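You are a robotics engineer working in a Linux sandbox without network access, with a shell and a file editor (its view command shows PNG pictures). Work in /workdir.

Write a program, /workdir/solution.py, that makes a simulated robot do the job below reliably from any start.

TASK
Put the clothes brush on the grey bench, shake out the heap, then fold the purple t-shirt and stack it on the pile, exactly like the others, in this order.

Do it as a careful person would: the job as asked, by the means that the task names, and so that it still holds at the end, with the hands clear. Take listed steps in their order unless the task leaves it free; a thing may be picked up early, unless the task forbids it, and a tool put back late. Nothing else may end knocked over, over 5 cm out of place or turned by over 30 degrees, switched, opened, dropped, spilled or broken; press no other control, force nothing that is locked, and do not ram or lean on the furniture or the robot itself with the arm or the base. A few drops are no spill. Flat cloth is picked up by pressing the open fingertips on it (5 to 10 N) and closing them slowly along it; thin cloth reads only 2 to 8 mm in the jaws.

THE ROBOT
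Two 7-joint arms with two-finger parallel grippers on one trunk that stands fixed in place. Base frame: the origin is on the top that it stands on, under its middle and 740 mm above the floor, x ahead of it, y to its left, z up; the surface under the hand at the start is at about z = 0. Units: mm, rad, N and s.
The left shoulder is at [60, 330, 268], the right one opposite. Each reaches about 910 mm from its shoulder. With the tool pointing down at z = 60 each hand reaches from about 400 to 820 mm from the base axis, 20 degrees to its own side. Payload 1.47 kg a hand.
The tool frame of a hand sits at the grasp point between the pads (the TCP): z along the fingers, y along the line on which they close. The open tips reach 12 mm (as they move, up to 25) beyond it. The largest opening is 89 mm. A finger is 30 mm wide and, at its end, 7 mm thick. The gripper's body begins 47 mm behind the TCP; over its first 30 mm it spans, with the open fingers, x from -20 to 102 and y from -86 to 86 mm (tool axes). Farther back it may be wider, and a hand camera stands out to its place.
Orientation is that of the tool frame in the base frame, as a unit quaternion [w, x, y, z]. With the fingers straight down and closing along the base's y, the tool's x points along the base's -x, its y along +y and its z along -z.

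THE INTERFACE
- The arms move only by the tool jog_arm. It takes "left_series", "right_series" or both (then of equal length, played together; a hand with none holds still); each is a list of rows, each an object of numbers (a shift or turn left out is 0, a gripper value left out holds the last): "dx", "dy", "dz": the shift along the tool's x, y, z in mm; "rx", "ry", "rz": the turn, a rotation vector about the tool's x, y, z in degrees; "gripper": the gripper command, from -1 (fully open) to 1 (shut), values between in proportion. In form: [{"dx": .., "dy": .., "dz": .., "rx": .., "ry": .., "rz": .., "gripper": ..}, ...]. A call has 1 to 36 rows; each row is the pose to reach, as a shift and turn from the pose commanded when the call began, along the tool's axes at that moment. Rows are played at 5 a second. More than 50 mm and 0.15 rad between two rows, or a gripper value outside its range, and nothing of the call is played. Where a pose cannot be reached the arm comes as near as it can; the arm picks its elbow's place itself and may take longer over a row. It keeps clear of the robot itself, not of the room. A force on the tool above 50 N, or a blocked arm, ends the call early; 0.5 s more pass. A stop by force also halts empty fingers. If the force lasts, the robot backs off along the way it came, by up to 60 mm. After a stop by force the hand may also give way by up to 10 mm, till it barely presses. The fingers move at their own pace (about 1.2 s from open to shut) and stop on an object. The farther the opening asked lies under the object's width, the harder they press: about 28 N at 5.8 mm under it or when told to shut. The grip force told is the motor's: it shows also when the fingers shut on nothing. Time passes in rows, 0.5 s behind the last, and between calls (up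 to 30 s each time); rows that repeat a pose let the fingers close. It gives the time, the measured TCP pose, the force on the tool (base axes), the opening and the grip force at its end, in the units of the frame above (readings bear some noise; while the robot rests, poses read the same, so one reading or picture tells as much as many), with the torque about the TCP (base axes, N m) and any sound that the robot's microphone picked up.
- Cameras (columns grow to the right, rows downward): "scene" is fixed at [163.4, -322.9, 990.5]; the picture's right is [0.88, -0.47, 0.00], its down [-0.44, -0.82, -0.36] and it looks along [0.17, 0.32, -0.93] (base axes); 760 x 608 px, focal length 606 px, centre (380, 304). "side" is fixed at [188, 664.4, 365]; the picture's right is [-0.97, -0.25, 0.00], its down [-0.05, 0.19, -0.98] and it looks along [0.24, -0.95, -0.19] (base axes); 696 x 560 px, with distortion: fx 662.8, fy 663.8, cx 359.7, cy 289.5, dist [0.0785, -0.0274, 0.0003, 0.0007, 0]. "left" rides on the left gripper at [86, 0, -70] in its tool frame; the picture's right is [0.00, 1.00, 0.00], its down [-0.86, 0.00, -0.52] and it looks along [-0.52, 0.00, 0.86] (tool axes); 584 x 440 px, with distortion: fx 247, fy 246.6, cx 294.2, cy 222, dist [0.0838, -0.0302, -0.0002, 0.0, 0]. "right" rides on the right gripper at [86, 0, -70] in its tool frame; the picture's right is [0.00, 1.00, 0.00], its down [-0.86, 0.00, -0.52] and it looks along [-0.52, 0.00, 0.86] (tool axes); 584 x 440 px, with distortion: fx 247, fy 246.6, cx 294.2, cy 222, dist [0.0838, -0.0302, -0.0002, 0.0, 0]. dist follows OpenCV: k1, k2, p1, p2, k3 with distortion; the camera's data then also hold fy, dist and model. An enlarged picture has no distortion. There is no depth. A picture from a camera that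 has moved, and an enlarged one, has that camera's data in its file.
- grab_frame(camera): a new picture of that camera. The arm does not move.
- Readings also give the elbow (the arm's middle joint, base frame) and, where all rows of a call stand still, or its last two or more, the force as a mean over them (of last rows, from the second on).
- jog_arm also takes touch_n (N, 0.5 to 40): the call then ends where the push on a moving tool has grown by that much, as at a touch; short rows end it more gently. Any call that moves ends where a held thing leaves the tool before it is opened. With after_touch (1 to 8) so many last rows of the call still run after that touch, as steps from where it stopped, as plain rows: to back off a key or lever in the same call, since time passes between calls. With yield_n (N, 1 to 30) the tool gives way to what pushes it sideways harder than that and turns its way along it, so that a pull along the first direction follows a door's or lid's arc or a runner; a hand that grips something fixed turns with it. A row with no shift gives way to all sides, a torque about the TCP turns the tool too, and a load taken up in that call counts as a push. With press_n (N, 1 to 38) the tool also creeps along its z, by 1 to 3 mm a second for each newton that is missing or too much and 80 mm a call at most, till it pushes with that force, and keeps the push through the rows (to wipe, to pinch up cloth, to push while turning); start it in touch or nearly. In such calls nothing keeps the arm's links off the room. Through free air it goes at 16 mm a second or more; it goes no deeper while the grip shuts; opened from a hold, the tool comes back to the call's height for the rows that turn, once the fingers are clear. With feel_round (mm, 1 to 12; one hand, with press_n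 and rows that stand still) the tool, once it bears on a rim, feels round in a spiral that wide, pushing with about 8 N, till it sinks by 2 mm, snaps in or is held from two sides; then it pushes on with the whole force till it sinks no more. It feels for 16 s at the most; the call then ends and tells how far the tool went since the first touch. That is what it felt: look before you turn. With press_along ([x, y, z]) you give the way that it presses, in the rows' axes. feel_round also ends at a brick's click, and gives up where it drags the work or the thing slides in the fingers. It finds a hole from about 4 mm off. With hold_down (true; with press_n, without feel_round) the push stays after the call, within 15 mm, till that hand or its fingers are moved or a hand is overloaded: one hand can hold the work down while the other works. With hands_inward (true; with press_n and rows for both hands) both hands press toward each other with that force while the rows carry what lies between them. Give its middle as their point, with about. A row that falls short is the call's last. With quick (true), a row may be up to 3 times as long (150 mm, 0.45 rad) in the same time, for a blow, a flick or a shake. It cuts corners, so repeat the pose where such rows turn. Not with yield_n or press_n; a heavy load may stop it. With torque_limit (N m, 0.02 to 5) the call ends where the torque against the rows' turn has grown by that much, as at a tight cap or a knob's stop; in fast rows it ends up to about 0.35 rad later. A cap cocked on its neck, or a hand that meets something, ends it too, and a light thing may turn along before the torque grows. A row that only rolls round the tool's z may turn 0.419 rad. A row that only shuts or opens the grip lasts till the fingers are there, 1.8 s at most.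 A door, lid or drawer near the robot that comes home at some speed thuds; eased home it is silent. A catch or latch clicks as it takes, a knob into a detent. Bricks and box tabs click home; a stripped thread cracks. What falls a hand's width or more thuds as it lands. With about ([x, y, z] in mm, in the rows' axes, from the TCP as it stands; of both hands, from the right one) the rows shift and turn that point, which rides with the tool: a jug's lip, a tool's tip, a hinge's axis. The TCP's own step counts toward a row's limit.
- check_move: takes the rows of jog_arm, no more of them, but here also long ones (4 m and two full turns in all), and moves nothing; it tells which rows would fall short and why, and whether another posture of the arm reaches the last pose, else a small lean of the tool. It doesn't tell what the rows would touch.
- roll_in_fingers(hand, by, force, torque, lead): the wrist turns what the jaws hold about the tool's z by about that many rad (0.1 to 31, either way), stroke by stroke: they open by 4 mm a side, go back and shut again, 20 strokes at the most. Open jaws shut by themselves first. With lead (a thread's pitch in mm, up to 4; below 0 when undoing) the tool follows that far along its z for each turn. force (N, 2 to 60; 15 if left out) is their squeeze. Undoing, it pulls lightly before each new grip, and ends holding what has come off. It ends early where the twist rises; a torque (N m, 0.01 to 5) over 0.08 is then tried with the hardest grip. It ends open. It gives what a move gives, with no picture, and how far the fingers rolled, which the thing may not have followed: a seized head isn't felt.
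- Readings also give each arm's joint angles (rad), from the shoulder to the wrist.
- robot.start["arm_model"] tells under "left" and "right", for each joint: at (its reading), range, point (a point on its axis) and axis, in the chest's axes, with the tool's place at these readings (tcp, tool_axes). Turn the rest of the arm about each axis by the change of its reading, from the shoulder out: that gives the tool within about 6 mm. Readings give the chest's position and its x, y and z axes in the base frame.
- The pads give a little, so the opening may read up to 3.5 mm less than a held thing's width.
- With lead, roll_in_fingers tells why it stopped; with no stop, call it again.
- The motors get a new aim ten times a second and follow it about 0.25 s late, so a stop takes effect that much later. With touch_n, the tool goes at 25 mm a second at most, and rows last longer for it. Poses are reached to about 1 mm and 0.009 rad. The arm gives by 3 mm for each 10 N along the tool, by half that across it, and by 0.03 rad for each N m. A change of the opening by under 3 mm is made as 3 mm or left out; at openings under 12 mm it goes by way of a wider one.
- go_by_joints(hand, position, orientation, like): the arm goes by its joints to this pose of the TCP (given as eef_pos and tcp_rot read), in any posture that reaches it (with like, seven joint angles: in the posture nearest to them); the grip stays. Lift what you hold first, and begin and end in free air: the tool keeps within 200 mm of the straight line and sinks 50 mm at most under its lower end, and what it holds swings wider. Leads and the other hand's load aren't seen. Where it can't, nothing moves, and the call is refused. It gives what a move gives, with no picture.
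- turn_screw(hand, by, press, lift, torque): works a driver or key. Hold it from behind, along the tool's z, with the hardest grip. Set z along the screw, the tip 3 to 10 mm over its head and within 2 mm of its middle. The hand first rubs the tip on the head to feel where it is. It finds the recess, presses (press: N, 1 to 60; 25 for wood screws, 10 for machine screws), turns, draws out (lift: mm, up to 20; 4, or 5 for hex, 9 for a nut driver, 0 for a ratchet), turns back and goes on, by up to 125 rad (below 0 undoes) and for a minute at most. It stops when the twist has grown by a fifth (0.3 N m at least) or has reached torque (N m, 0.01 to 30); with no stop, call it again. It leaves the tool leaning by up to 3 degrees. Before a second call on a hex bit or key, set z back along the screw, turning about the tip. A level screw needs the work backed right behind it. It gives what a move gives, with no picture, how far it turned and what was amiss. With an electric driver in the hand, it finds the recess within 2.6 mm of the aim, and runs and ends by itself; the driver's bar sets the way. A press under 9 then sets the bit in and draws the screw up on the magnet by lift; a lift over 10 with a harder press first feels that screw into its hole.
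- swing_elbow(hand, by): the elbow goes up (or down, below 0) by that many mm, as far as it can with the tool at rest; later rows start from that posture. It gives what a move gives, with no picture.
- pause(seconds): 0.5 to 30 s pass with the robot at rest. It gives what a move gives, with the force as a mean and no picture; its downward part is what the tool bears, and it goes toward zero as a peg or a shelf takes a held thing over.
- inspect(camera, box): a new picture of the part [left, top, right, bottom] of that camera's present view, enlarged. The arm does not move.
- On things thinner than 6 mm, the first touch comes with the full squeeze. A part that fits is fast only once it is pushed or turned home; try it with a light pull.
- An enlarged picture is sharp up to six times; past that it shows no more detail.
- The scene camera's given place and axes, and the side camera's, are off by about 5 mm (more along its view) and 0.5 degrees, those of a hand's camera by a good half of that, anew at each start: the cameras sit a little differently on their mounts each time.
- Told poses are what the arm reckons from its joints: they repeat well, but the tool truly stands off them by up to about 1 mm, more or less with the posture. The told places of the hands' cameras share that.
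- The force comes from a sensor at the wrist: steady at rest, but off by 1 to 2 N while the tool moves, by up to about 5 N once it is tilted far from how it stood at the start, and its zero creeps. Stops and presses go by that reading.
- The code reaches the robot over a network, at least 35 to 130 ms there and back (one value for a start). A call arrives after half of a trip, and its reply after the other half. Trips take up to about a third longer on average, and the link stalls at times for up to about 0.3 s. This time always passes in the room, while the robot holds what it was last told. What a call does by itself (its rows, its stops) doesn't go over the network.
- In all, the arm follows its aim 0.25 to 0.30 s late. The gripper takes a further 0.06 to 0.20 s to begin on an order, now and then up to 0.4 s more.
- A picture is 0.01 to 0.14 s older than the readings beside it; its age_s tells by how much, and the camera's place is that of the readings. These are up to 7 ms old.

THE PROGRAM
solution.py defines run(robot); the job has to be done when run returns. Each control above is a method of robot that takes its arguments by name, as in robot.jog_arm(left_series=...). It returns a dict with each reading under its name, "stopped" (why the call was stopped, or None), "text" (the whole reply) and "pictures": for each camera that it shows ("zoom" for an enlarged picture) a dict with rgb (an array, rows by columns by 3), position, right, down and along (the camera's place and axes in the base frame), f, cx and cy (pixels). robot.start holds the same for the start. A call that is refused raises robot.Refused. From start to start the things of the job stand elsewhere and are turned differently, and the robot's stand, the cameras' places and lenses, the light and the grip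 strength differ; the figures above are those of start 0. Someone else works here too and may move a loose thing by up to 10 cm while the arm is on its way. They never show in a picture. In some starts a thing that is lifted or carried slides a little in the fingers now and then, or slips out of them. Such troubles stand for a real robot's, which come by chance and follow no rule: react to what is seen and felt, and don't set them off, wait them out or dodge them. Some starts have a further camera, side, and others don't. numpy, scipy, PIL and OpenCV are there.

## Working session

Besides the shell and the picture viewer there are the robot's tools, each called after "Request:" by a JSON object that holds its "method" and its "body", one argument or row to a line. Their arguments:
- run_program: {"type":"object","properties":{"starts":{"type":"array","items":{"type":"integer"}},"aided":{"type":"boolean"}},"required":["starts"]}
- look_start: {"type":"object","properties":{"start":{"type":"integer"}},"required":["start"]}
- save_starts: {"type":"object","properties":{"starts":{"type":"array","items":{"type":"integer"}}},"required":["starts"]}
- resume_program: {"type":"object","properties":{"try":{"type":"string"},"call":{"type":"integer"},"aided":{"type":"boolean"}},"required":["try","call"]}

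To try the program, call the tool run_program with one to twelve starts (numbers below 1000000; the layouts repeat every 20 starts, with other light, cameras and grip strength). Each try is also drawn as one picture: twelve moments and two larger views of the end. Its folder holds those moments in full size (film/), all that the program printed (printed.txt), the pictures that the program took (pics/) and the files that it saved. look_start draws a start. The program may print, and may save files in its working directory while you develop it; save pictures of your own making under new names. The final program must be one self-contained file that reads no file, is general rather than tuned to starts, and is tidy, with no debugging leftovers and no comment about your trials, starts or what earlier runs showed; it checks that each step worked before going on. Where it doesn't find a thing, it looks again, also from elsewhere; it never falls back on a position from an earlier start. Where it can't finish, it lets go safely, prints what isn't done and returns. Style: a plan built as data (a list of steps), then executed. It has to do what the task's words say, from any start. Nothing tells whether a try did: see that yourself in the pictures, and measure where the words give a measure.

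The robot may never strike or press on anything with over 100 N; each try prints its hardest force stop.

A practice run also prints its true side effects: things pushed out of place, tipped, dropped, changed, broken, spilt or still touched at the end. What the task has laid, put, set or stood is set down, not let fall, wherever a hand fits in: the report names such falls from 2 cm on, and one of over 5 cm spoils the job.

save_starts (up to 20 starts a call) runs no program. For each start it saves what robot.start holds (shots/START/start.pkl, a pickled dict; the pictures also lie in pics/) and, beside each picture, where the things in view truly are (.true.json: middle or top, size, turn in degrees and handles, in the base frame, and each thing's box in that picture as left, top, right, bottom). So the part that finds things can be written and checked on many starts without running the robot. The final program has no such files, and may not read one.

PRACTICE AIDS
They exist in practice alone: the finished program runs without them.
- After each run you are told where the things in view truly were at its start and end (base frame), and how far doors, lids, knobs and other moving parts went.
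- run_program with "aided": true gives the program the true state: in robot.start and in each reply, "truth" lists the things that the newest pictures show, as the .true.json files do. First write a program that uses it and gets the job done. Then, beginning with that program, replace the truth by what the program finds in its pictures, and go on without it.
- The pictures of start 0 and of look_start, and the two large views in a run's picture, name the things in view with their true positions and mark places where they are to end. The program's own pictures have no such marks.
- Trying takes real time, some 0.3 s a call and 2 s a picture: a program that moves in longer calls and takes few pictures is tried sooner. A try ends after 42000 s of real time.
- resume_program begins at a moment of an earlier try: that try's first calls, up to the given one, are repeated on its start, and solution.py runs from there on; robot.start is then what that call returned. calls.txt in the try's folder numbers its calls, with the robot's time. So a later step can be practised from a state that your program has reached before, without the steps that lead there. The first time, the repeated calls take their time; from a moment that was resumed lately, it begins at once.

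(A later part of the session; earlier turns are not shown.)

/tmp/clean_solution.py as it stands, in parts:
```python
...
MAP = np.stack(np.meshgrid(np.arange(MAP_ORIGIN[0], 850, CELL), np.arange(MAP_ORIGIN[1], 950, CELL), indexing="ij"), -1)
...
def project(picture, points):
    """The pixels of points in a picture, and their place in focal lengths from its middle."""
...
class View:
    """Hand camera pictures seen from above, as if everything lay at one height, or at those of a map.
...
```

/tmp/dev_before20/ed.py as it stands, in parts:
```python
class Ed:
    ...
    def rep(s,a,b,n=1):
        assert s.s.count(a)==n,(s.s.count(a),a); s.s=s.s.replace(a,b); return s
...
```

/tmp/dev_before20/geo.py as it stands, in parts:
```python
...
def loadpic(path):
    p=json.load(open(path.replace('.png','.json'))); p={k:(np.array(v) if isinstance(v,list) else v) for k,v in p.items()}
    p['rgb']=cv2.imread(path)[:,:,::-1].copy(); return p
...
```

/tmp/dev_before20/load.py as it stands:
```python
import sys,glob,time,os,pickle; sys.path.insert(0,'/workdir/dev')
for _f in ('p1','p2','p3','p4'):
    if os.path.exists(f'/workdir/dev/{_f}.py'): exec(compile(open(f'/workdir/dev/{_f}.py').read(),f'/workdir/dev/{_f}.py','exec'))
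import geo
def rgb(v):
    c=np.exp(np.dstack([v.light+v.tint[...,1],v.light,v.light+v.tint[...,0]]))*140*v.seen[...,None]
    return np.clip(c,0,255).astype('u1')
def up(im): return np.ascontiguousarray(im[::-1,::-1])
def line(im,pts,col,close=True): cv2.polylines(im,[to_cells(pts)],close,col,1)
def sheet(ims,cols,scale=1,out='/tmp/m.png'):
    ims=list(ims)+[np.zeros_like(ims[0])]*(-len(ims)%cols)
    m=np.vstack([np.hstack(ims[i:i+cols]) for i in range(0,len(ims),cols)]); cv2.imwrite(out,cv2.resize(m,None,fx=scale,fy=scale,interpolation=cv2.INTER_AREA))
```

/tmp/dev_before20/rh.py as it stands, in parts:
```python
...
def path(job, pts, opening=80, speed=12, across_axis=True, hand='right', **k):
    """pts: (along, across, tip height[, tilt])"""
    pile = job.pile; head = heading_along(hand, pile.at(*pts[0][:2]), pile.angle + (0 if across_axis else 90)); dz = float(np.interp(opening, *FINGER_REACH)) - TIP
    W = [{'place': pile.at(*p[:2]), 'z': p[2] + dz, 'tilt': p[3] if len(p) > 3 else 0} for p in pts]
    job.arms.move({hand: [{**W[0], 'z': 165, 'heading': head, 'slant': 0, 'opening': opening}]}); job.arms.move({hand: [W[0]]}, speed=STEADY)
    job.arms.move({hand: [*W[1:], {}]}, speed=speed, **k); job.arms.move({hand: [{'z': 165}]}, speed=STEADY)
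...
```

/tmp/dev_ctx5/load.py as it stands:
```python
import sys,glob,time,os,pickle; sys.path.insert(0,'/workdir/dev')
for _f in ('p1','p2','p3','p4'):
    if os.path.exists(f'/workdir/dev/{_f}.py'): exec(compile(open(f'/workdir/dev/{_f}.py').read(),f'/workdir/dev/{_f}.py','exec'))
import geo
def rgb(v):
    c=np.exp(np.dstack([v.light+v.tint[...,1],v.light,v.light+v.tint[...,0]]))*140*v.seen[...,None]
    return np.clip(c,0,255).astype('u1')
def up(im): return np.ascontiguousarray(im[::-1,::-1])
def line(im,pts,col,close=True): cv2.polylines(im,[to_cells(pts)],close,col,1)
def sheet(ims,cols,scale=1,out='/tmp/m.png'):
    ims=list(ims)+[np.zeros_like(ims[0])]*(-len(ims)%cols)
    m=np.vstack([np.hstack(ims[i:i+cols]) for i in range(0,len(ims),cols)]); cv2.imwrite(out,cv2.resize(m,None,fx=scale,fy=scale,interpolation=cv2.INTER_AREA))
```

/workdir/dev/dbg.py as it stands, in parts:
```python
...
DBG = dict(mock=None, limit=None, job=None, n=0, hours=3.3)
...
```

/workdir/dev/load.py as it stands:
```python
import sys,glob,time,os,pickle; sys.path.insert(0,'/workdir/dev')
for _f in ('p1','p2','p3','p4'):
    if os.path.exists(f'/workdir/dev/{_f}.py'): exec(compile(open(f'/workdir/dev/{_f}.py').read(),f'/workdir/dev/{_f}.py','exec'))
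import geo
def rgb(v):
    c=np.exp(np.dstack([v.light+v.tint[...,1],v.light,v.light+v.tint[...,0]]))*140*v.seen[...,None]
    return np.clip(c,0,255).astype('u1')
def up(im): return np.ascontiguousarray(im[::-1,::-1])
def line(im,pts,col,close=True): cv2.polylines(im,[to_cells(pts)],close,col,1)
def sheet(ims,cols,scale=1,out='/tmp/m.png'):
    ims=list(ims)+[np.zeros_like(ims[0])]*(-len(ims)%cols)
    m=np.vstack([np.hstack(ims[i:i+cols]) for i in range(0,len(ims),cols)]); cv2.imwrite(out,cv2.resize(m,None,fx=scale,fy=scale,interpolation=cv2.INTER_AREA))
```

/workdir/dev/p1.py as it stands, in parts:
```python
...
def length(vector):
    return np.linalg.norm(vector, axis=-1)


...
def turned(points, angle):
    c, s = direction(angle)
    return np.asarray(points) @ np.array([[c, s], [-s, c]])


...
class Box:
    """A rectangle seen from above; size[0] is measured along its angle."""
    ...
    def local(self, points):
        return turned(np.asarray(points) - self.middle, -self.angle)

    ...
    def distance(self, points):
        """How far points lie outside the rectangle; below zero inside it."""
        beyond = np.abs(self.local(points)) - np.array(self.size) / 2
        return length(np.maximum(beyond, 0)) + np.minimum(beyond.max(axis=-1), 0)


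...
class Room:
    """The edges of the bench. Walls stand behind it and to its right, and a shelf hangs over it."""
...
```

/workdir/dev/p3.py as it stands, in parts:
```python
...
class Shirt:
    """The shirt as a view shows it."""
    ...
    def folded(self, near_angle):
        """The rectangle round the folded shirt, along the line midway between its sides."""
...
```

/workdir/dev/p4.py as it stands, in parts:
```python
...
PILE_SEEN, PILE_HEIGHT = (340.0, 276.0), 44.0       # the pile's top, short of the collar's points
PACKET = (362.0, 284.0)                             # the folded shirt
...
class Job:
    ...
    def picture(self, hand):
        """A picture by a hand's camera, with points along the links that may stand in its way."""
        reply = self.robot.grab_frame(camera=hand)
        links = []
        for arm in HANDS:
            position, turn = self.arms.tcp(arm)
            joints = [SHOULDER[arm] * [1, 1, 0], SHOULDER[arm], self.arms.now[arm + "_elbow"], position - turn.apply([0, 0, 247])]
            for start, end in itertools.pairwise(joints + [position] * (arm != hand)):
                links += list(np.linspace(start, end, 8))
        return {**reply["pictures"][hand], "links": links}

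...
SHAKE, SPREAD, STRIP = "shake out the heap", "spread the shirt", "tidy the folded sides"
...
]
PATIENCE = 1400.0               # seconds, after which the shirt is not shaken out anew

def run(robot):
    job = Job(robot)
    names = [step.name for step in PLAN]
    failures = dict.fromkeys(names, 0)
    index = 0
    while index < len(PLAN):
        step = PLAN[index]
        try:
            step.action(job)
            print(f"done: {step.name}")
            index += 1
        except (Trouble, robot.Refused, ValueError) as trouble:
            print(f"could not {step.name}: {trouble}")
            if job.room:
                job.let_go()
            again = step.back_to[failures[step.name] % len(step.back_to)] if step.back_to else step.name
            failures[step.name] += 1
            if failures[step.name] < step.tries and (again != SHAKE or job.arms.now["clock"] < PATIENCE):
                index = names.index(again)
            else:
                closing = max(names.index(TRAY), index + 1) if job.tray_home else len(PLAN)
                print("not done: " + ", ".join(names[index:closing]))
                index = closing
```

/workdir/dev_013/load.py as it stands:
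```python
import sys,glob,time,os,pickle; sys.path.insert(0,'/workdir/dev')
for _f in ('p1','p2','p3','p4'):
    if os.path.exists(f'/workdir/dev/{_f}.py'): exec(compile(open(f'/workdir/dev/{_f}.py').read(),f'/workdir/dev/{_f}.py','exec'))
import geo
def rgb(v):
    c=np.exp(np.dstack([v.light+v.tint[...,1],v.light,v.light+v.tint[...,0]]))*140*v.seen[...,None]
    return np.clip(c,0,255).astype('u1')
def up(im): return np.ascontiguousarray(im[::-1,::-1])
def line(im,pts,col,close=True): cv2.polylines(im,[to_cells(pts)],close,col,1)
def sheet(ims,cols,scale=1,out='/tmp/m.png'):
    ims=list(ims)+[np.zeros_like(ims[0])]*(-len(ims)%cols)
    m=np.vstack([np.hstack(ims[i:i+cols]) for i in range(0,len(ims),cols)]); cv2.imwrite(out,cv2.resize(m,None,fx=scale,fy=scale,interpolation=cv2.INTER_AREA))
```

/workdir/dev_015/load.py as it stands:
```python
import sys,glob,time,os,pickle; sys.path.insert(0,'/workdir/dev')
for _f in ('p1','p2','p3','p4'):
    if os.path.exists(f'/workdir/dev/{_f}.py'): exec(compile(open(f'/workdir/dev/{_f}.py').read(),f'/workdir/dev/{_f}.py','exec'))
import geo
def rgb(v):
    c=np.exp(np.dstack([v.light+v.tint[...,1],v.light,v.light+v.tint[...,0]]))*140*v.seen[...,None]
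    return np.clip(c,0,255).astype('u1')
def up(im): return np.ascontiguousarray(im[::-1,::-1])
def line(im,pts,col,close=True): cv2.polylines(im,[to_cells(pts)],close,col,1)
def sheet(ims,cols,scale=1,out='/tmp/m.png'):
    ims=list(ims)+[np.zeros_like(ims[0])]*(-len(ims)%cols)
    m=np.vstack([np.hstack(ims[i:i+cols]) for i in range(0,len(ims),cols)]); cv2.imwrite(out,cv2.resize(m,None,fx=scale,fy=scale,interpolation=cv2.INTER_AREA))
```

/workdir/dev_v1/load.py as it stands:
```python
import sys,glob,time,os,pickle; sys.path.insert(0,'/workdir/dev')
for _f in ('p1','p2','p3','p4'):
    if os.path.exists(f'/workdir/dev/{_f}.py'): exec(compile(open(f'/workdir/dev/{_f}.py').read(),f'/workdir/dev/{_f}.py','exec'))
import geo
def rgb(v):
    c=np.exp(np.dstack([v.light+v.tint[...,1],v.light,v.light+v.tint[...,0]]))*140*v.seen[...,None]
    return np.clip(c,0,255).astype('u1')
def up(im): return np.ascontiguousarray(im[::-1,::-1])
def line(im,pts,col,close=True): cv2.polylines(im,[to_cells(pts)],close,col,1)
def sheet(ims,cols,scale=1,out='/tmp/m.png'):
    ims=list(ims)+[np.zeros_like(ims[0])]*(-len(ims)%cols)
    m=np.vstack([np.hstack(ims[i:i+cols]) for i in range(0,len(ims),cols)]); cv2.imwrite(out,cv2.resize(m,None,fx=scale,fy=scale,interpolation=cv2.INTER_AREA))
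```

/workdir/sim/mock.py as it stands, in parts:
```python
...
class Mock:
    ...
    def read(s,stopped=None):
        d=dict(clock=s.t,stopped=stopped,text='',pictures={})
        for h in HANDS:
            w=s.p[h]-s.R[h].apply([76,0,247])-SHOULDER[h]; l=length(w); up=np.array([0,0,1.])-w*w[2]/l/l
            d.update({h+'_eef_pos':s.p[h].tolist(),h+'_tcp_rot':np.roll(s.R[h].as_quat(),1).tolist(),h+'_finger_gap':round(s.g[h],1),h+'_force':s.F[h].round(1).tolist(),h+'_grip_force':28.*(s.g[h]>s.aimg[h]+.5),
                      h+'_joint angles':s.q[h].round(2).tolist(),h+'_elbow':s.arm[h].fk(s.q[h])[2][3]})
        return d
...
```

```bash
cd /workdir/dev; cat > /tmp/f6.py <<'EOF'
from ed import Ed
with Ed('p4.py') as e:
    e.rep('PATIENCE = 1400.0               # seconds, after which the shirt is not shaken out anew', 'PATIENCE = 1150.0               # seconds, after which the shirt is not shaken out or spread anew')
    e.rep('(again != SHAKE or job', '(again not in (SHAKE, SPREAD) or job')
EOF
PYTHONPATH=. python3 /tmp/f6.py; cd ..; sim/dry.sh 8 11 16 19; bash dev/mk.sh p1.py p2.py p3.py p4.py; python3 - <<'EOF'
import ast,re,collections
s=open('/workdir/solution.py').read(); t=ast.parse(s); words=collections.Counter(re.findall(r'\w+',s))
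print('once:',[n.name for n in ast.walk(t) if isinstance(n,(ast.FunctionDef,ast.ClassDef)) and words[n.name]<2],[w for w,c in words.items() if c==1 and w.isupper() and len(w)>3])
print('suspicious:',re.findall(r'.*(?:DBG|open\(|truth|trial|start \d|imwrite).*',s))
EOF
grep -n "DBG\|_time" solution.py; wc solution.py; mkdir -p dev_038; cp dev/p[1-4].py dev/dbg.py dev_038/
```

```text
8 t423 u27 {}
11 t469 u47 {'ARM-bulge R@second': (-7, 207), 'ARM-bulge R@stack': (-1, 337), 'ARM-bulge R@put the t': (-12, 437)}
16 t457 u42 {'ARM-bulge R@second': (-10, 200), 'ARM-bulge R@hem': (-9, 287), 'ARM-bulge R@put the t': (-11, 424)}
19 t469 u41 {'ARM-low L@stack': (-78, 326)}
once: [] ['MORPH_ELLIPSE', 'MORPH_OPEN', 'RETR_EXTERNAL', 'CHAIN_APPROX_NONE', 'INTER_LINEAR', 'INTER_NEAREST', 'DIST_L2']
suspicious: ['        trial = np.repeat(poses, len(changes), axis=0)', '        trial[:, 4] = np.clip(trial[:, 4] + np.tile(changes, len(poses)), -20, 90)', '        folding, stretching = (margin.reshape(len(poses), -1) for margin in self.margins(hand, trial))', '        return trial[:, 4].reshape(margin.shape)[best], margin[best]', '    trials = np.arange(-400, 250, CELL)', '    score = sum(np.interp(trials + side * BENCH_SIZE[1] / 2, y, edge, 0, 0) for side in (1, -1))', '    middle = trials[np.argmax(score)]']
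 1703 11172 94978 solution.py
```

Request:
{"method": "run_program", "body": {
  "starts": [148,149,150,151,152,153,154,155,156,157,158,159]
}}

```text
start 148: the program ran to its end; ended at 583 s after 269 calls; force stops 0; side effects: none; picture: runs/038_start148/film.png
truly, at the start (base frame, mm): clothes brush middle [381.0, -162.0, 59.0], turned 3.0 degrees; grey bench top [345.0, -3.0, 0.0], turned -90.0 degrees; purple t-shirt middle [337.0, 230.0, 44.0], its own corners (two of the hem, then the upper outer ends) [[243.0, 222.0, 3.0], [347.0, 248.0, 2.0], [256.0, 105.0, 12.0], [268.0, 289.0, 1.0]], the middle of its top edge [446.0, 198.0, 4.0], 12% lying open; light switch rocker middle [735.0, 580.0, 453.0], turned to -7.0 degrees (shut -7.0, open 7.0); laundry tray middle [259.0, 565.0, 25.0], turned 176.0 degrees; folded pink t-shirt middle [420.0, -256.0, 34.0], turned -80.0 degrees; folded grey t-shirt middle [433.0, -241.0, 14.0], turned -83.0 degrees; shirt board middle [425.0, -252.0, 3.0], turned -81.0 degrees
truly, at the end (base frame, mm): clothes brush middle [592.0, -473.0, 15.0], turned 0.0 degrees; grey bench top [345.0, -3.0, 0.0], turned -90.0 degrees; purple t-shirt middle [385.0, -252.0, 57.0], its own corners (two of the hem, then the upper outer ends) [[497.0, -185.0, 49.0], [510.0, -282.0, 46.0], [401.0, -186.0, 63.0], [422.0, -217.0, 66.0]], the middle of its top edge [566.0, -217.0, 50.0], 28% lying open; orange cloth middle [356.0, -577.0, 20.0], its own corners [[300.0, -527.0, 1.0], [265.0, -592.0, 8.0], [453.0, -609.0, 1.0], [404.0, -485.0, 1.0]], 23% lying open; laundry tray middle [258.0, 563.0, 25.0], turned 176.0 degrees; folded pink t-shirt middle [420.0, -257.0, 34.0], turned -80.0 degrees; folded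 grey t-shirt middle [433.0, -242.0, 14.0], turned -83.0 degrees
truly, parts that move: light switch rocker turns from -7 (shut) to 7 (open) degrees: -7 at the start, -7 to -7 on the way, -7 at the end
done: look over the bench
done: put the brush on the bench
done: make room
done: shake out the heap
done: spread the shirt
done: fold the first side
done: fold the second side
done: tidy the folded sides
done: take the hem
done: fold the hem over
done: check the folded shirt
done: take the folded shirt
done: stack it on the pile
done: unroll the collar
done: smooth the shoulders
done: check the pile
done: put the tray back
done: clear the hands

start 149: the program ran to its end; ended at 1257 s after 602 calls; force stops 0; side effects: none; picture: runs/038_start149/film.png
truly, at the start (base frame, mm): clothes brush middle [310.0, 10.0, 59.0], turned -9.0 degrees; grey bench top [295.0, 147.0, 0.0], turned -90.0 degrees; purple t-shirt middle [302.0, 359.0, 54.0], its own corners (two of the hem, then the upper outer ends) [[384.0, 320.0, 2.0], [360.0, 338.0, 2.0], [390.0, 407.0, 26.0], [379.0, 400.0, 1.0]], the middle of its top edge [273.0, 368.0, 88.0], 10% lying open; folded pink t-shirt middle [328.0, -90.0, 34.0], turned -92.0 degrees; folded grey t-shirt middle [345.0, -89.0, 14.0], turned -94.0 degrees; shirt board middle [335.0, -87.0, 3.0], turned -93.0 degrees; light switch rocker middle [684.0, 730.0, 453.0], turned to -7.0 degrees (shut -7.0, open 7.0); laundry tray middle [194.0, 644.0, 25.0], turned -177.0 degrees
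truly, at the end (base frame, mm): clothes brush middle [569.0, -305.0, 15.0], turned 45.0 degrees; grey bench top [295.0, 147.0, 0.0], turned -90.0 degrees; purple t-shirt middle [560.0, 404.0, 10.0], its own corners (two of the hem, then the upper outer ends) [[392.0, 322.0, 22.0], [626.0, 105.0, 8.0], [368.0, 201.0, 1.0], [633.0, 799.0, 16.0]], the middle of its top edge [402.0, 567.0, 2.0], 43% lying open; orange cloth middle [307.0, -427.0, 20.0], its own corners [[250.0, -377.0, 1.0], [216.0, -442.0, 8.0], [403.0, -458.0, 1.0], [355.0, -335.0, 1.0]], 23% lying open; laundry tray middle [194.0, 643.0, 25.0], turned -177.0 degrees
truly, parts that move: light switch rocker turns from -7 (shut) to 7 (open) degrees: -7 at the start, -7 to -7 on the way, -7 at the end
done: look over the bench
done: put the brush on the bench
could not make room: what was held slipped out of the fingers
done: make room
done: shake out the heap
could not spread the shirt: no corners of the shirt can be made out that would bring its hem to the right
done: shake out the heap
could not spread the shirt: no corners of the shirt can be made out that would bring its hem to the right
done: shake out the heap
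could not spread the shirt: no corners of the shirt can be made out that would bring its hem to the right
done: shake out the heap
could not spread the shirt: no corners of the shirt can be made out that would bring its hem to the right
done: shake out the heap
done: spread the shirt
done: fold the first side
done: fold the second side
done: tidy the folded sides
done: take the hem
could not fold the hem over: the collar is not in sight
done: shake out the heap
could not spread the shirt: no corners of the shirt can be made out that would bring its hem to the right
not done: spread the shirt, fold the first side, fold the second side, tidy the folded sides, take the hem, fold the hem over, check the folded shirt, take the folded shirt, stack it on the pile, unroll the collar, smooth the shoulders, check the pile
done: put the tray back
done: clear the hands

start 150: the program ran to its end; ended at 579 s after 269 calls; force stops 0; side effects: none; picture: runs/038_start150/film.png
truly, at the start (base frame, mm): clothes brush middle [379.0, -331.0, 59.0], turned -20.0 degrees; grey bench top [295.0, -203.0, 0.0], turned -90.0 degrees; purple t-shirt middle [303.0, -16.0, 44.0], its own corners (two of the hem, then the upper outer ends) [[397.0, -8.0, 3.0], [293.0, -34.0, 2.0], [384.0, 109.0, 12.0], [372.0, -75.0, 1.0]], the middle of its top edge [194.0, 16.0, 4.0], 12% lying open; folded pink t-shirt middle [378.0, -433.0, 34.0], turned -103.0 degrees; folded grey t-shirt middle [393.0, -429.0, 14.0], turned -105.0 degrees; shirt board middle [385.0, -431.0, 3.0], turned -104.0 degrees; laundry tray middle [318.0, 335.0, 25.0], turned 175.0 degrees
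truly, at the end (base frame, mm): clothes brush middle [506.0, -702.0, 15.0], turned 0.0 degrees; grey bench top [295.0, -203.0, 0.0], turned -90.0 degrees; purple t-shirt middle [352.0, -425.0, 57.0], its own corners (two of the hem, then the upper outer ends) [[480.0, -395.0, 54.0], [424.0, -526.0, 58.0], [413.0, -384.0, 69.0], [390.0, -394.0, 66.0]], the middle of its top edge [528.0, -457.0, 46.0], 29% lying open; folded pink t-shirt middle [378.0, -433.0, 34.0], turned -103.0 degrees; folded grey t-shirt middle [393.0, -429.0, 14.0], turned -105.0 degrees; shirt board middle [385.0, -431.0, 3.0], turned -104.0 degrees; orange cloth middle [307.0, -777.0, 20.0], its own corners [[250.0, -727.0, 1.0], [216.0, -792.0, 8.0], [403.0, -808.0, 1.0], [355.0, -685.0, 1.0]], 23% lying open; laundry tray middle [320.0, 339.0, 25.0], turned 175.0 degrees
done: look over the bench
done: put the brush on the bench
done: make room
done: shake out the heap
done: spread the shirt
done: fold the first side
done: fold the second side
done: tidy the folded sides
done: take the hem
done: fold the hem over
done: check the folded shirt
done: take the folded shirt
done: stack it on the pile
done: unroll the collar
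done: smooth the shoulders
done: check the pile
done: put the tray back
done: clear the hands

start 151: the program ran to its end; ended at 1488 s after 693 calls; force stops 0; side effects: none; picture: runs/038_start151/film.png
truly, at the start (base frame, mm): clothes brush middle [292.0, -1.0, 59.0], turned -3.0 degrees; grey bench top [295.0, 147.0, 0.0], turned -90.0 degrees; purple t-shirt middle [303.0, 334.0, 44.0], its own corners (two of the hem, then the upper outer ends) [[397.0, 342.0, 3.0], [293.0, 316.0, 2.0], [384.0, 459.0, 12.0], [371.0, 275.0, 1.0]], the middle of its top edge [194.0, 366.0, 4.0], 12% lying open; folded pink t-shirt middle [320.0, -99.0, 34.0], turned -86.0 degrees; folded grey t-shirt middle [335.0, -90.0, 14.0], turned -89.0 degrees; shirt board middle [326.0, -95.0, 3.0], turned -87.0 degrees; laundry tray middle [203.0, 674.0, 25.0], turned -171.0 degrees
truly, at the end (base frame, mm): clothes brush middle [490.0, -330.0, 15.0], turned 0.0 degrees; grey bench top [295.0, 147.0, 0.0], turned -90.0 degrees; purple t-shirt middle [395.0, 485.0, 8.0], its own corners (two of the hem, then the upper outer ends) [[329.0, 131.0, 10.0], [527.0, 220.0, 1.0], [614.0, 616.0, 1.0], [418.0, 631.0, 41.0]], the middle of its top edge [322.0, 764.0, 2.0], 65% lying open; orange cloth middle [307.0, -427.0, 20.0], its own corners [[250.0, -377.0, 1.0], [216.0, -442.0, 8.0], [403.0, -458.0, 1.0], [355.0, -335.0, 1.0]], 23% lying open; laundry tray middle [204.0, 668.0, 32.0], turned -171.0 degrees; folded pink t-shirt middle [316.0, -95.0, 34.0], turned -85.0 degrees; folded grey t-shirt middle [331.0, -84.0, 14.0], turned -87.0 degrees; shirt board middle [322.0, -90.0, 3.0], turned -86.0 degrees
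done: look over the bench
done: put the brush on the bench
done: make room
done: shake out the heap
could not spread the shirt: no corners of the shirt can be made out that would bring its hem to the right
done: shake out the heap
could not spread the shirt: no corners of the shirt can be made out that would bring its hem to the right
done: shake out the heap
could not spread the shirt: no corners of the shirt can be made out that would bring its hem to the right
could not shake out the heap: a hand does not get to its place
done: shake out the heap
could not spread the shirt: the shirt lies twisted
done: shake out the heap
done: spread the shirt
could not fold the first side: what was held slipped out of the fingers
could not spread the shirt: no corners of the shirt can be made out that would bring its hem to the right
done: shake out the heap
done: spread the shirt
could not fold the first side: the shirt lies twisted
not done: fold the first side, fold the second side, tidy the folded sides, take the hem, fold the hem over, check the folded shirt, take the folded shirt, stack it on the pile, unroll the collar, smooth the shoulders, check the pile
done: put the tray back
done: clear the hands

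start 152: the program ran to its end; ended at 1355 s after 584 calls; force stops 0; side effects: none; picture: runs/038_start152/film.png
truly, at the start (base frame, mm): clothes brush middle [302.0, -481.0, 59.0], turned -1.0 degrees; grey bench top [295.0, -303.0, 0.0], turned -90.0 degrees; purple t-shirt middle [287.0, -70.0, 44.0], its own corners (two of the hem, then the upper outer ends) [[193.0, -78.0, 3.0], [297.0, -52.0, 2.0], [206.0, -195.0, 12.0], [218.0, -11.0, 1.0]], the middle of its top edge [396.0, -102.0, 4.0], 12% lying open; laundry tray middle [325.0, 215.0, 25.0], turned 166.0 degrees; orange cloth middle [307.0, -877.0, 20.0], its own corners [[250.0, -827.0, 1.0], [216.0, -892.0, 8.0], [403.0, -908.0, 1.0], [355.0, -785.0, 1.0]], 23% lying open; folded pink t-shirt middle [335.0, -578.0, 34.0], turned -84.0 degrees; folded grey t-shirt middle [349.0, -566.0, 14.0], turned -86.0 degrees; shirt board middle [341.0, -573.0, 3.0], turned -85.0 degrees
truly, at the end (base frame, mm): clothes brush middle [504.0, -803.0, 15.0], turned 0.0 degrees; grey bench top [295.0, -303.0, 0.0], turned -90.0 degrees; purple t-shirt middle [309.0, -588.0, 60.0], its own corners (two of the hem, then the upper outer ends) [[438.0, -445.0, 46.0], [414.0, -632.0, 52.0], [348.0, -537.0, 74.0], [319.0, -524.0, 75.0]], the middle of its top edge [485.0, -555.0, 46.0], 28% lying open; folded pink t-shirt middle [335.0, -578.0, 34.0], turned -84.0 degrees; folded grey t-shirt middle [349.0, -566.0, 14.0], turned -86.0 degrees; shirt board middle [341.0, -573.0, 3.0], turned -85.0 degrees; orange cloth middle [307.0, -877.0, 20.0], its own corners [[250.0, -827.0, 1.0], [216.0, -892.0, 8.0], [403.0, -908.0, 1.0], [355.0, -785.0, 1.0]], 23% lying open
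done: look over the bench
done: put the brush on the bench
done: make room
done: shake out the heap
done: spread the shirt
could not fold the first side: the shirt lies twisted
could not spread the shirt: the shirt lies twisted
done: shake out the heap
could not spread the shirt: no corners of the shirt can be made out that would bring its hem to the right
done: shake out the heap
could not spread the shirt: no corners of the shirt can be made out that would bring its hem to the right
done: shake out the heap
could not spread the shirt: no corners of the shirt can be made out that would bring its hem to the right
done: shake out the heap
done: spread the shirt
could not fold the first side: the shirt lies twisted
could not spread the shirt: the shirt lies twisted
done: shake out the heap
done: spread the shirt
done: fold the first side
done: fold the second side
done: tidy the folded sides
done: take the hem
done: fold the hem over
done: check the folded shirt
done: take the folded shirt
done: stack it on the pile
done: unroll the collar
done: smooth the shoulders
done: check the pile
done: put the tray back
done: clear the hands

start 153: the program ran to its end; ended at 1062 s after 475 calls; force stops 0; side effects: none; picture: runs/038_start153/film.png
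truly, at the start (base frame, mm): clothes brush middle [331.0, -261.0, 59.0], turned 12.0 degrees; grey bench top [345.0, -103.0, 0.0], turned -90.0 degrees; purple t-shirt middle [353.0, 85.0, 44.0], its own corners (two of the hem, then the upper outer ends) [[447.0, 92.0, 3.0], [343.0, 66.0, 2.0], [434.0, 209.0, 12.0], [422.0, 25.0, 1.0]], the middle of its top edge [244.0, 116.0, 4.0], 12% lying open; laundry tray middle [367.0, 392.0, 25.0], turned -169.0 degrees; folded pink t-shirt middle [384.0, -348.0, 34.0], turned -71.0 degrees; folded grey t-shirt middle [395.0, -342.0, 14.0], turned -73.0 degrees; shirt board middle [389.0, -342.0, 3.0], turned -72.0 degrees
truly, at the end (base frame, mm): clothes brush middle [528.0, -561.0, 15.0], turned 0.0 degrees; grey bench top [345.0, -103.0, 0.0], turned -90.0 degrees; purple t-shirt middle [361.0, -342.0, 58.0], its own corners (two of the hem, then the upper outer ends) [[463.0, -248.0, 53.0], [476.0, -343.0, 50.0], [374.0, -273.0, 70.0], [371.0, -281.0, 59.0]], the middle of its top edge [531.0, -282.0, 47.0], 27% lying open; orange cloth middle [357.0, -677.0, 20.0], its own corners [[300.0, -627.0, 1.0], [266.0, -692.0, 8.0], [453.0, -708.0, 1.0], [405.0, -585.0, 1.0]], 23% lying open; folded pink t-shirt middle [384.0, -348.0, 34.0], turned -71.0 degrees; laundry tray middle [365.0, 394.0, 25.0], turned -169.0 degrees; folded grey t-shirt middle [395.0, -342.0, 14.0], turned -73.0 degrees; shirt board middle [389.0, -342.0, 3.0], turned -72.0 degrees
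done: look over the bench
done: put the brush on the bench
done: make room
done: shake out the heap
could not spread the shirt: the shirt lies twisted
done: shake out the heap
could not spread the shirt: no corners of the shirt can be made out that would bring its hem to the right
done: shake out the heap
could not spread the shirt: no corners of the shirt can be made out that would bring its hem to the right
done: shake out the heap
could not spread the shirt: no corners of the shirt can be made out that would bring its hem to the right
done: shake out the heap
could not spread the shirt: no corners of the shirt can be made out that would bring its hem to the right
done: shake out the heap
done: spread the shirt
done: fold the first side
done: fold the second side
done: tidy the folded sides
done: take the hem
done: fold the hem over
done: check the folded shirt
done: take the folded shirt
done: stack it on the pile
done: unroll the collar
done: smooth the shoulders
done: check the pile
done: put the tray back
done: clear the hands

start 154: the program ran to its end; ended at 1018 s after 456 calls; force stops 0; side effects: none; picture: runs/038_start154/film.png
truly, at the start (base frame, mm): clothes brush middle [345.0, -404.0, 59.0], turned 9.0 degrees; grey bench top [295.0, -253.0, 0.0], turned -90.0 degrees; purple t-shirt middle [303.0, -66.0, 44.0], its own corners (two of the hem, then the upper outer ends) [[397.0, -58.0, 3.0], [293.0, -84.0, 2.0], [384.0, 59.0, 12.0], [372.0, -125.0, 1.0]], the middle of its top edge [194.0, -34.0, 4.0], 12% lying open; folded pink t-shirt middle [393.0, -494.0, 34.0], turned -74.0 degrees; folded grey t-shirt middle [404.0, -484.0, 14.0], turned -77.0 degrees; shirt board middle [398.0, -488.0, 3.0], turned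 -75.0 degrees; laundry tray middle [364.0, 312.0, 25.0], turned 175.0 degrees
truly, at the end (base frame, mm): clothes brush middle [491.0, -723.0, 15.0], turned 0.0 degrees; grey bench top [295.0, -253.0, 0.0], turned -90.0 degrees; purple t-shirt middle [356.0, -495.0, 57.0], its own corners (two of the hem, then the upper outer ends) [[456.0, -385.0, 56.0], [489.0, -505.0, 50.0], [375.0, -441.0, 78.0], [370.0, -450.0, 69.0]], the middle of its top edge [532.0, -441.0, 46.0], 28% lying open; folded pink t-shirt middle [393.0, -494.0, 34.0], turned -74.0 degrees; folded grey t-shirt middle [404.0, -484.0, 14.0], turned -77.0 degrees; shirt board middle [398.0, -488.0, 3.0], turned -75.0 degrees; orange cloth middle [306.0, -827.0, 20.0], its own corners [[250.0, -777.0, 1.0], [215.0, -842.0, 8.0], [403.0, -859.0, 1.0], [354.0, -735.0, 1.0]], 23% lying open; laundry tray middle [362.0, 312.0, 25.0], turned 176.0 degrees
done: look over the bench
done: put the brush on the bench
done: make room
done: shake out the heap
could not spread the shirt: no corners of the shirt can be made out that would bring its hem to the right
done: shake out the heap
could not spread the shirt: no corners of the shirt can be made out that would bring its hem to the right
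done: shake out the heap
could not spread the shirt: no corners of the shirt can be made out that would bring its hem to the right
done: shake out the heap
could not spread the shirt: the shirt lies twisted
done: shake out the heap
done: spread the shirt
done: fold the first side
done: fold the second side
done: tidy the folded sides
done: take the hem
done: fold the hem over
done: check the folded shirt
done: take the folded shirt
done: stack it on the pile
done: unroll the collar
done: smooth the shoulders
done: check the pile
could not put the tray back: what was held slipped out of the fingers
done: put the tray back
done: clear the hands

start 155: the program ran to its end; ended at 652 s after 306 calls; force stops 0; side effects: none; picture: runs/038_start155/film.png
truly, at the start (base frame, mm): clothes brush middle [309.0, -259.0, 59.0], turned 1.0 degrees; grey bench top [295.0, -103.0, 0.0], turned -90.0 degrees; purple t-shirt middle [303.0, 84.0, 44.0], its own corners (two of the hem, then the upper outer ends) [[397.0, 92.0, 3.0], [293.0, 66.0, 2.0], [384.0, 209.0, 12.0], [372.0, 25.0, 1.0]], the middle of its top edge [194.0, 116.0, 4.0], 12% lying open; folded pink t-shirt middle [345.0, -354.0, 34.0], turned -81.0 degrees; folded grey t-shirt middle [359.0, -339.0, 14.0], turned -84.0 degrees; shirt board middle [351.0, -349.0, 3.0], turned -83.0 degrees; laundry tray middle [418.0, 451.0, 25.0], turned -168.0 degrees
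truly, at the end (base frame, mm): clothes brush middle [527.0, -571.0, 15.0], turned 0.0 degrees; grey bench top [295.0, -103.0, 0.0], turned -90.0 degrees; purple t-shirt middle [325.0, -349.0, 58.0], its own corners (two of the hem, then the upper outer ends) [[446.0, -250.0, 56.0], [447.0, -421.0, 55.0], [353.0, -271.0, 63.0], [370.0, -329.0, 55.0]], the middle of its top edge [504.0, -328.0, 46.0], 29% lying open; orange cloth middle [307.0, -677.0, 20.0], its own corners [[250.0, -627.0, 1.0], [216.0, -692.0, 8.0], [403.0, -708.0, 1.0], [355.0, -585.0, 1.0]], 23% lying open; folded pink t-shirt middle [345.0, -354.0, 34.0], turned -81.0 degrees; laundry tray middle [418.0, 449.0, 25.0], turned -168.0 degrees; folded grey t-shirt middle [359.0, -339.0, 14.0], turned -84.0 degrees; shirt board middle [351.0, -349.0, 3.0], turned -83.0 degrees
done: look over the bench
done: put the brush on the bench
done: make room
done: shake out the heap
done: spread the shirt
done: fold the first side
done: fold the second side
done: tidy the folded sides
done: take the hem
done: fold the hem over
done: check the folded shirt
done: take the folded shirt
done: stack it on the pile
done: unroll the collar
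done: smooth the shoulders
done: check the pile
done: put the tray back
done: clear the hands

start 156: the program ran to its end; ended at 655 s after 307 calls; force stops 0; side effects: none; picture: runs/038_start156/film.png
truly, at the start (base frame, mm): clothes brush middle [319.0, 25.0, 59.0], turned -18.0 degrees; grey bench top [295.0, 147.0, 0.0], turned -90.0 degrees; purple t-shirt middle [288.0, 356.0, 54.0], its own corners (two of the hem, then the upper outer ends) [[205.0, 394.0, 2.0], [230.0, 376.0, 2.0], [200.0, 307.0, 26.0], [211.0, 314.0, 1.0]], the middle of its top edge [317.0, 346.0, 87.0], 10% lying open; folded pink t-shirt middle [321.0, -76.0, 34.0], turned -101.0 degrees; folded grey t-shirt middle [337.0, -74.0, 14.0], turned -103.0 degrees; shirt board middle [328.0, -74.0, 3.0], turned -102.0 degrees; laundry tray middle [187.0, 622.0, 25.0], turned -175.0 degrees
truly, at the end (base frame, mm): clothes brush middle [535.0, -325.0, 15.0], turned 45.0 degrees; grey bench top [295.0, 147.0, 0.0], turned -90.0 degrees; purple t-shirt middle [300.0, -74.0, 56.0], its own corners (two of the hem, then the upper outer ends) [[448.0, -25.0, 50.0], [414.0, -151.0, 50.0], [366.0, -14.0, 65.0], [312.0, -107.0, 49.0]], the middle of its top edge [473.0, -103.0, 46.0], 29% lying open; orange cloth middle [306.0, -427.0, 20.0], its own corners [[250.0, -377.0, 1.0], [215.0, -442.0, 8.0], [403.0, -459.0, 1.0], [354.0, -335.0, 1.0]], 23% lying open; laundry tray middle [189.0, 620.0, 25.0], turned -175.0 degrees; folded pink t-shirt middle [321.0, -77.0, 34.0], turned -101.0 degrees
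done: look over the bench
done: put the brush on the bench
done: make room
done: shake out the heap
could not spread the shirt: no corners of the shirt can be made out that would bring its hem to the right
done: shake out the heap
done: spread the shirt
done: fold the first side
done: fold the second side
done: tidy the folded sides
done: take the hem
done: fold the hem over
done: check the folded shirt
done: take the folded shirt
done: stack it on the pile
done: unroll the collar
done: smooth the shoulders
done: check the pile
done: put the tray back
done: clear the hands

start 157: the program ran to its end; ended at 633 s after 285 calls; force stops 0; side effects: none; picture: runs/038_start157/film.png
truly, at the start (base frame, mm): clothes brush middle [401.0, -300.0, 59.0], turned -21.0 degrees; grey bench top [345.0, -153.0, 0.0], turned -90.0 degrees; purple t-shirt middle [353.0, 35.0, 44.0], its own corners (two of the hem, then the upper outer ends) [[447.0, 42.0, 3.0], [343.0, 16.0, 2.0], [434.0, 159.0, 12.0], [422.0, -25.0, 1.0]], the middle of its top edge [244.0, 66.0, 4.0], 12% lying open; laundry tray middle [409.0, 368.0, 25.0], turned 153.0 degrees; folded pink t-shirt middle [397.0, -402.0, 34.0], turned -104.0 degrees; folded grey t-shirt middle [412.0, -396.0, 14.0], turned -107.0 degrees; shirt board middle [404.0, -399.0, 3.0], turned -105.0 degrees
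truly, at the end (base frame, mm): clothes brush middle [552.0, -677.0, 15.0], turned 0.0 degrees; grey bench top [345.0, -153.0, 0.0], turned -90.0 degrees; purple t-shirt middle [371.0, -394.0, 58.0], its own corners (two of the hem, then the upper outer ends) [[508.0, -362.0, 52.0], [444.0, -493.0, 62.0], [437.0, -344.0, 73.0], [403.0, -376.0, 67.0]], the middle of its top edge [539.0, -432.0, 46.0], 28% lying open; folded pink t-shirt middle [397.0, -401.0, 34.0], turned -104.0 degrees; orange cloth middle [357.0, -727.0, 20.0], its own corners [[300.0, -677.0, 1.0], [266.0, -742.0, 8.0], [453.0, -758.0, 1.0], [405.0, -635.0, 1.0]], 23% lying open; folded grey t-shirt middle [412.0, -396.0, 14.0], turned -107.0 degrees; shirt board middle [404.0, -399.0, 3.0], turned -105.0 degrees; laundry tray middle [407.0, 374.0, 25.0], turned 154.0 degrees
done: look over the bench
done: put the brush on the bench
done: make room
done: shake out the heap
done: spread the shirt
done: fold the first side
done: fold the second side
done: tidy the folded sides
done: take the hem
done: fold the hem over
done: check the folded shirt
done: take the folded shirt
done: stack it on the pile
done: unroll the collar
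done: smooth the shoulders
done: check the pile
done: put the tray back
done: clear the hands

start 158: the program ran to its end; ended at 780 s after 381 calls; force stops 0; side effects: none; picture: runs/038_start158/film.png
truly, at the start (base frame, mm): clothes brush middle [363.0, -345.0, 59.0], turned -10.0 degrees; grey bench top [295.0, -203.0, 0.0], turned -90.0 degrees; purple t-shirt middle [302.0, 9.0, 54.0], its own corners (two of the hem, then the upper outer ends) [[384.0, -30.0, 2.0], [360.0, -12.0, 2.0], [390.0, 57.0, 26.0], [379.0, 50.0, 1.0]], the middle of its top edge [273.0, 18.0, 87.0], 10% lying open; laundry tray middle [437.0, 322.0, 25.0], turned -172.0 degrees; folded pink t-shirt middle [380.0, -445.0, 34.0], turned -92.0 degrees; folded grey t-shirt middle [397.0, -445.0, 14.0], turned -95.0 degrees
truly, at the end (base frame, mm): clothes brush middle [545.0, -689.0, 15.0], turned 0.0 degrees; grey bench top [295.0, -203.0, 0.0], turned -90.0 degrees; purple t-shirt middle [354.0, -449.0, 58.0], its own corners (two of the hem, then the upper outer ends) [[494.0, -395.0, 49.0], [456.0, -523.0, 58.0], [394.0, -411.0, 67.0], [423.0, -371.0, 57.0]], the middle of its top edge [526.0, -448.0, 48.0], 28% lying open; folded pink t-shirt middle [381.0, -445.0, 34.0], turned -92.0 degrees; folded grey t-shirt middle [397.0, -445.0, 14.0], turned -95.0 degrees; shirt board middle [387.0, -442.0, 3.0], turned -94.0 degrees; orange cloth middle [306.0, -777.0, 20.0], its own corners [[250.0, -727.0, 1.0], [215.0, -792.0, 8.0], [403.0, -809.0, 1.0], [354.0, -685.0, 1.0]], 23% lying open; laundry tray middle [441.0, 323.0, 25.0], turned -172.0 degrees
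done: look over the bench
done: put the brush on the bench
could not make room: what was held slipped out of the fingers
done: make room
done: shake out the heap
could not spread the shirt: no corners of the shirt can be made out that would bring its hem to the right
done: shake out the heap
done: spread the shirt
done: fold the first side
done: fold the second side
done: tidy the folded sides
done: take the hem
done: fold the hem over
done: check the folded shirt
done: take the folded shirt
done: stack it on the pile
done: unroll the collar
done: smooth the shoulders
done: check the pile
done: put the tray back
done: clear the hands

start 159: the program ran to its end; ended at 994 s after 423 calls; force stops 0; side effects: none; picture: runs/038_start159/film.png
truly, at the start (base frame, mm): clothes brush middle [350.0, -455.0, 59.0], turned -19.0 degrees; grey bench top [345.0, -303.0, 0.0], turned -90.0 degrees; purple t-shirt middle [338.0, -94.0, 54.0], its own corners (two of the hem, then the upper outer ends) [[256.0, -56.0, 2.0], [280.0, -73.0, 2.0], [250.0, -143.0, 26.0], [261.0, -136.0, 1.0]], the middle of its top edge [367.0, -104.0, 87.0], 10% lying open; laundry tray middle [423.0, 168.0, 25.0], turned -171.0 degrees
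truly, at the end (base frame, mm): clothes brush middle [566.0, -803.0, 15.0], turned 45.0 degrees; grey bench top [345.0, -303.0, 0.0], turned -90.0 degrees; purple t-shirt middle [328.0, -542.0, 58.0], its own corners (two of the hem, then the upper outer ends) [[470.0, -505.0, 54.0], [428.0, -634.0, 51.0], [381.0, -488.0, 74.0], [361.0, -544.0, 49.0]], the middle of its top edge [505.0, -584.0, 47.0], 27% lying open; folded pink t-shirt middle [351.0, -557.0, 34.0], turned -102.0 degrees; folded grey t-shirt middle [366.0, -553.0, 14.0], turned -105.0 degrees; shirt board middle [358.0, -554.0, 3.0], turned -103.0 degrees
truly, parts that move: door lever turns from 0 (shut) to 40 (open) degrees: -0 at the start, -0 to -0 on the way, -0 at the end
done: look over the bench
done: put the brush on the bench
done: make room
done: shake out the heap
could not spread the shirt: what was held slipped out of the fingers
done: shake out the heap
could not spread the shirt: no corners of the shirt can be made out that would bring its hem to the right
done: shake out the heap
could not spread the shirt: the shirt lies twisted
done: shake out the heap
done: spread the shirt
done: fold the first side
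done: fold the second side
done: tidy the folded sides
done: take the hem
done: fold the hem over
done: check the folded shirt
done: take the folded shirt
done: stack it on the pile
done: unroll the collar
done: smooth the shoulders
done: check the pile
done: put the tray back
done: clear the hands
```

```bash
cd /workdir; cd dev; export PYTHONPATH=.:$PYTHONPATH; cat > /tmp/fin.py <<'EOF'
from load import *
T={148:((345,-3),(420,-257,10),(566,-217)),150:((295,-203),(378,-433,-13),(528,-457)),152:((295,-303),(335,-578,6),(485,-555)),153:((345,-103),(384,-348,19),(531,-282)),154:((295,-253),(393,-494,16),(532,-441)),155:((295,-103),(345,-354,9),(504,-328)),156:((295,147),(321,-77,-11),(473,-103)),157:((345,-153),(397,-401,-14),(539,-432)),158:((295,-203),(381,-445,-2),(526,-448)),159:((345,-303),(351,-557,-12),(505,-584))}
ims=[]
for s,((cx,cy),(x,y,a),neck) in T.items():
    room=Room(cx-390,cx+390,cy-690,cy+690); pile=Box(np.array([x,y],float),PACKET,a)
    pics=sorted(glob.glob(f'/workdir/runs/038_start{s}/pics/*right.png'),key=lambda p:int(os.path.basename(p).split('_')[0]))
    for f in pics[::-1][:12]:
        p=geo.loadpic(f); pos=np.array(p['position']); al=np.array(p['along']); hit=pos[:2]+al[:2]*(56-pos[2])/al[2]
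        if length(hit-pile.middle)<130 and pos[2]>455: break
    sh=Shirt(View([p],12+PILE_HEIGHT*np.clip(1.2-pile.distance(MAP)/80,0,1),room)); e=pile.local(sh.edge); b=sh.folded(a)
    lo,hi=e.min(0),e.max(0)
    print(s,os.path.basename(f),f'size {hi[0]-lo[0]:.0f}x{hi[1]-lo[1]:.0f} box {b.size[0]:.0f}x{b.size[1]:.0f} turn {b.angle-a:.1f} edges near {lo[0]+186:.0f} far {hi[0]-186:.0f} right {lo[1]+143:.0f} left {hi[1]-143:.0f} neck {pile.local(neck).round()} hid {sh.hidden}')
    t=np.linspace(240,-240,400); A,B=np.meshgrid(t,t,indexing='ij'); P=pile.middle+turned(np.dstack([A,B]),a)
    im=cv2.remap(p['rgb'],*project(p,np.dstack([P,np.full_like(A,56)])),cv2.INTER_CUBIC).astype('f4'); im=np.clip(im*215/np.percentile(im,97),0,255).astype('u1')[...,::-1].copy()
    cv2.rectangle(im,(81,45),(319,355),(0,255,0),1); cv2.putText(im,str(s),(4,20),0,.7,(0,255,255),2); ims.append(im)
sheet(ims,5)
EOF
python3 /tmp/fin.py; ls ../runs/038_start152/film
```

```text
148 292_right.png size 366x292 box 364x291 turn -0.6 edges near -7 far -12 right 2 left 8 neck [151.  14.] hid 72.0
150 289_right.png size 364x284 box 363x283 turn 0.5 edges near -6 far -14 right -0 left -2 neck [152.  10.] hid 112.0
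152 621_right.png size 365x290 box 362x289 turn 0.8 edges near -8 far -15 right -11 left -8 neck [152.   7.] hid 0.0
153 507_right.png size 365x291 box 364x290 turn -0.4 edges near 3 far -5 right 12 left 16 neck [160.  15.] hid 80.0
154 476_right.png size 371x291 box 362x282 turn -2.7 edges near -18 far -19 right 8 left 14 neck [148.  13.] hid 48.0
155 315_right.png size 359x294 box 355x293 turn -0.2 edges near 3 far -9 right 1 left 9 neck [161.   1.] hid 136.0
156 334_right.png size 365x294 box 360x293 turn -1.3 edges near -0 far -7 right -13 left -5 neck [154.   3.] hid 0.0
157 309_right.png size 365x280 box 361x278 turn 0.2 edges near -12 far -20 right 0 left -5 neck [145.   4.] hid 32.0
158 409_right.png size 363x299 box 361x296 turn -0.8 edges near -3 far -12 right -6 left 7 neck [145.   2.] hid 120.0
159 452_right.png size 358x286 box 355x274 turn -3.1 edges near -9 far -23 right 5 left 5 neck [156.   6.] hid 88.0
00_0s.png
01_36s.png
02_84s.png
03_123s.png
04_212s.png
05_295s.png
06_461s.png
07_641s.png
08_795s.png
09_938s.png
10_1161s.png
11_1355s.png
```

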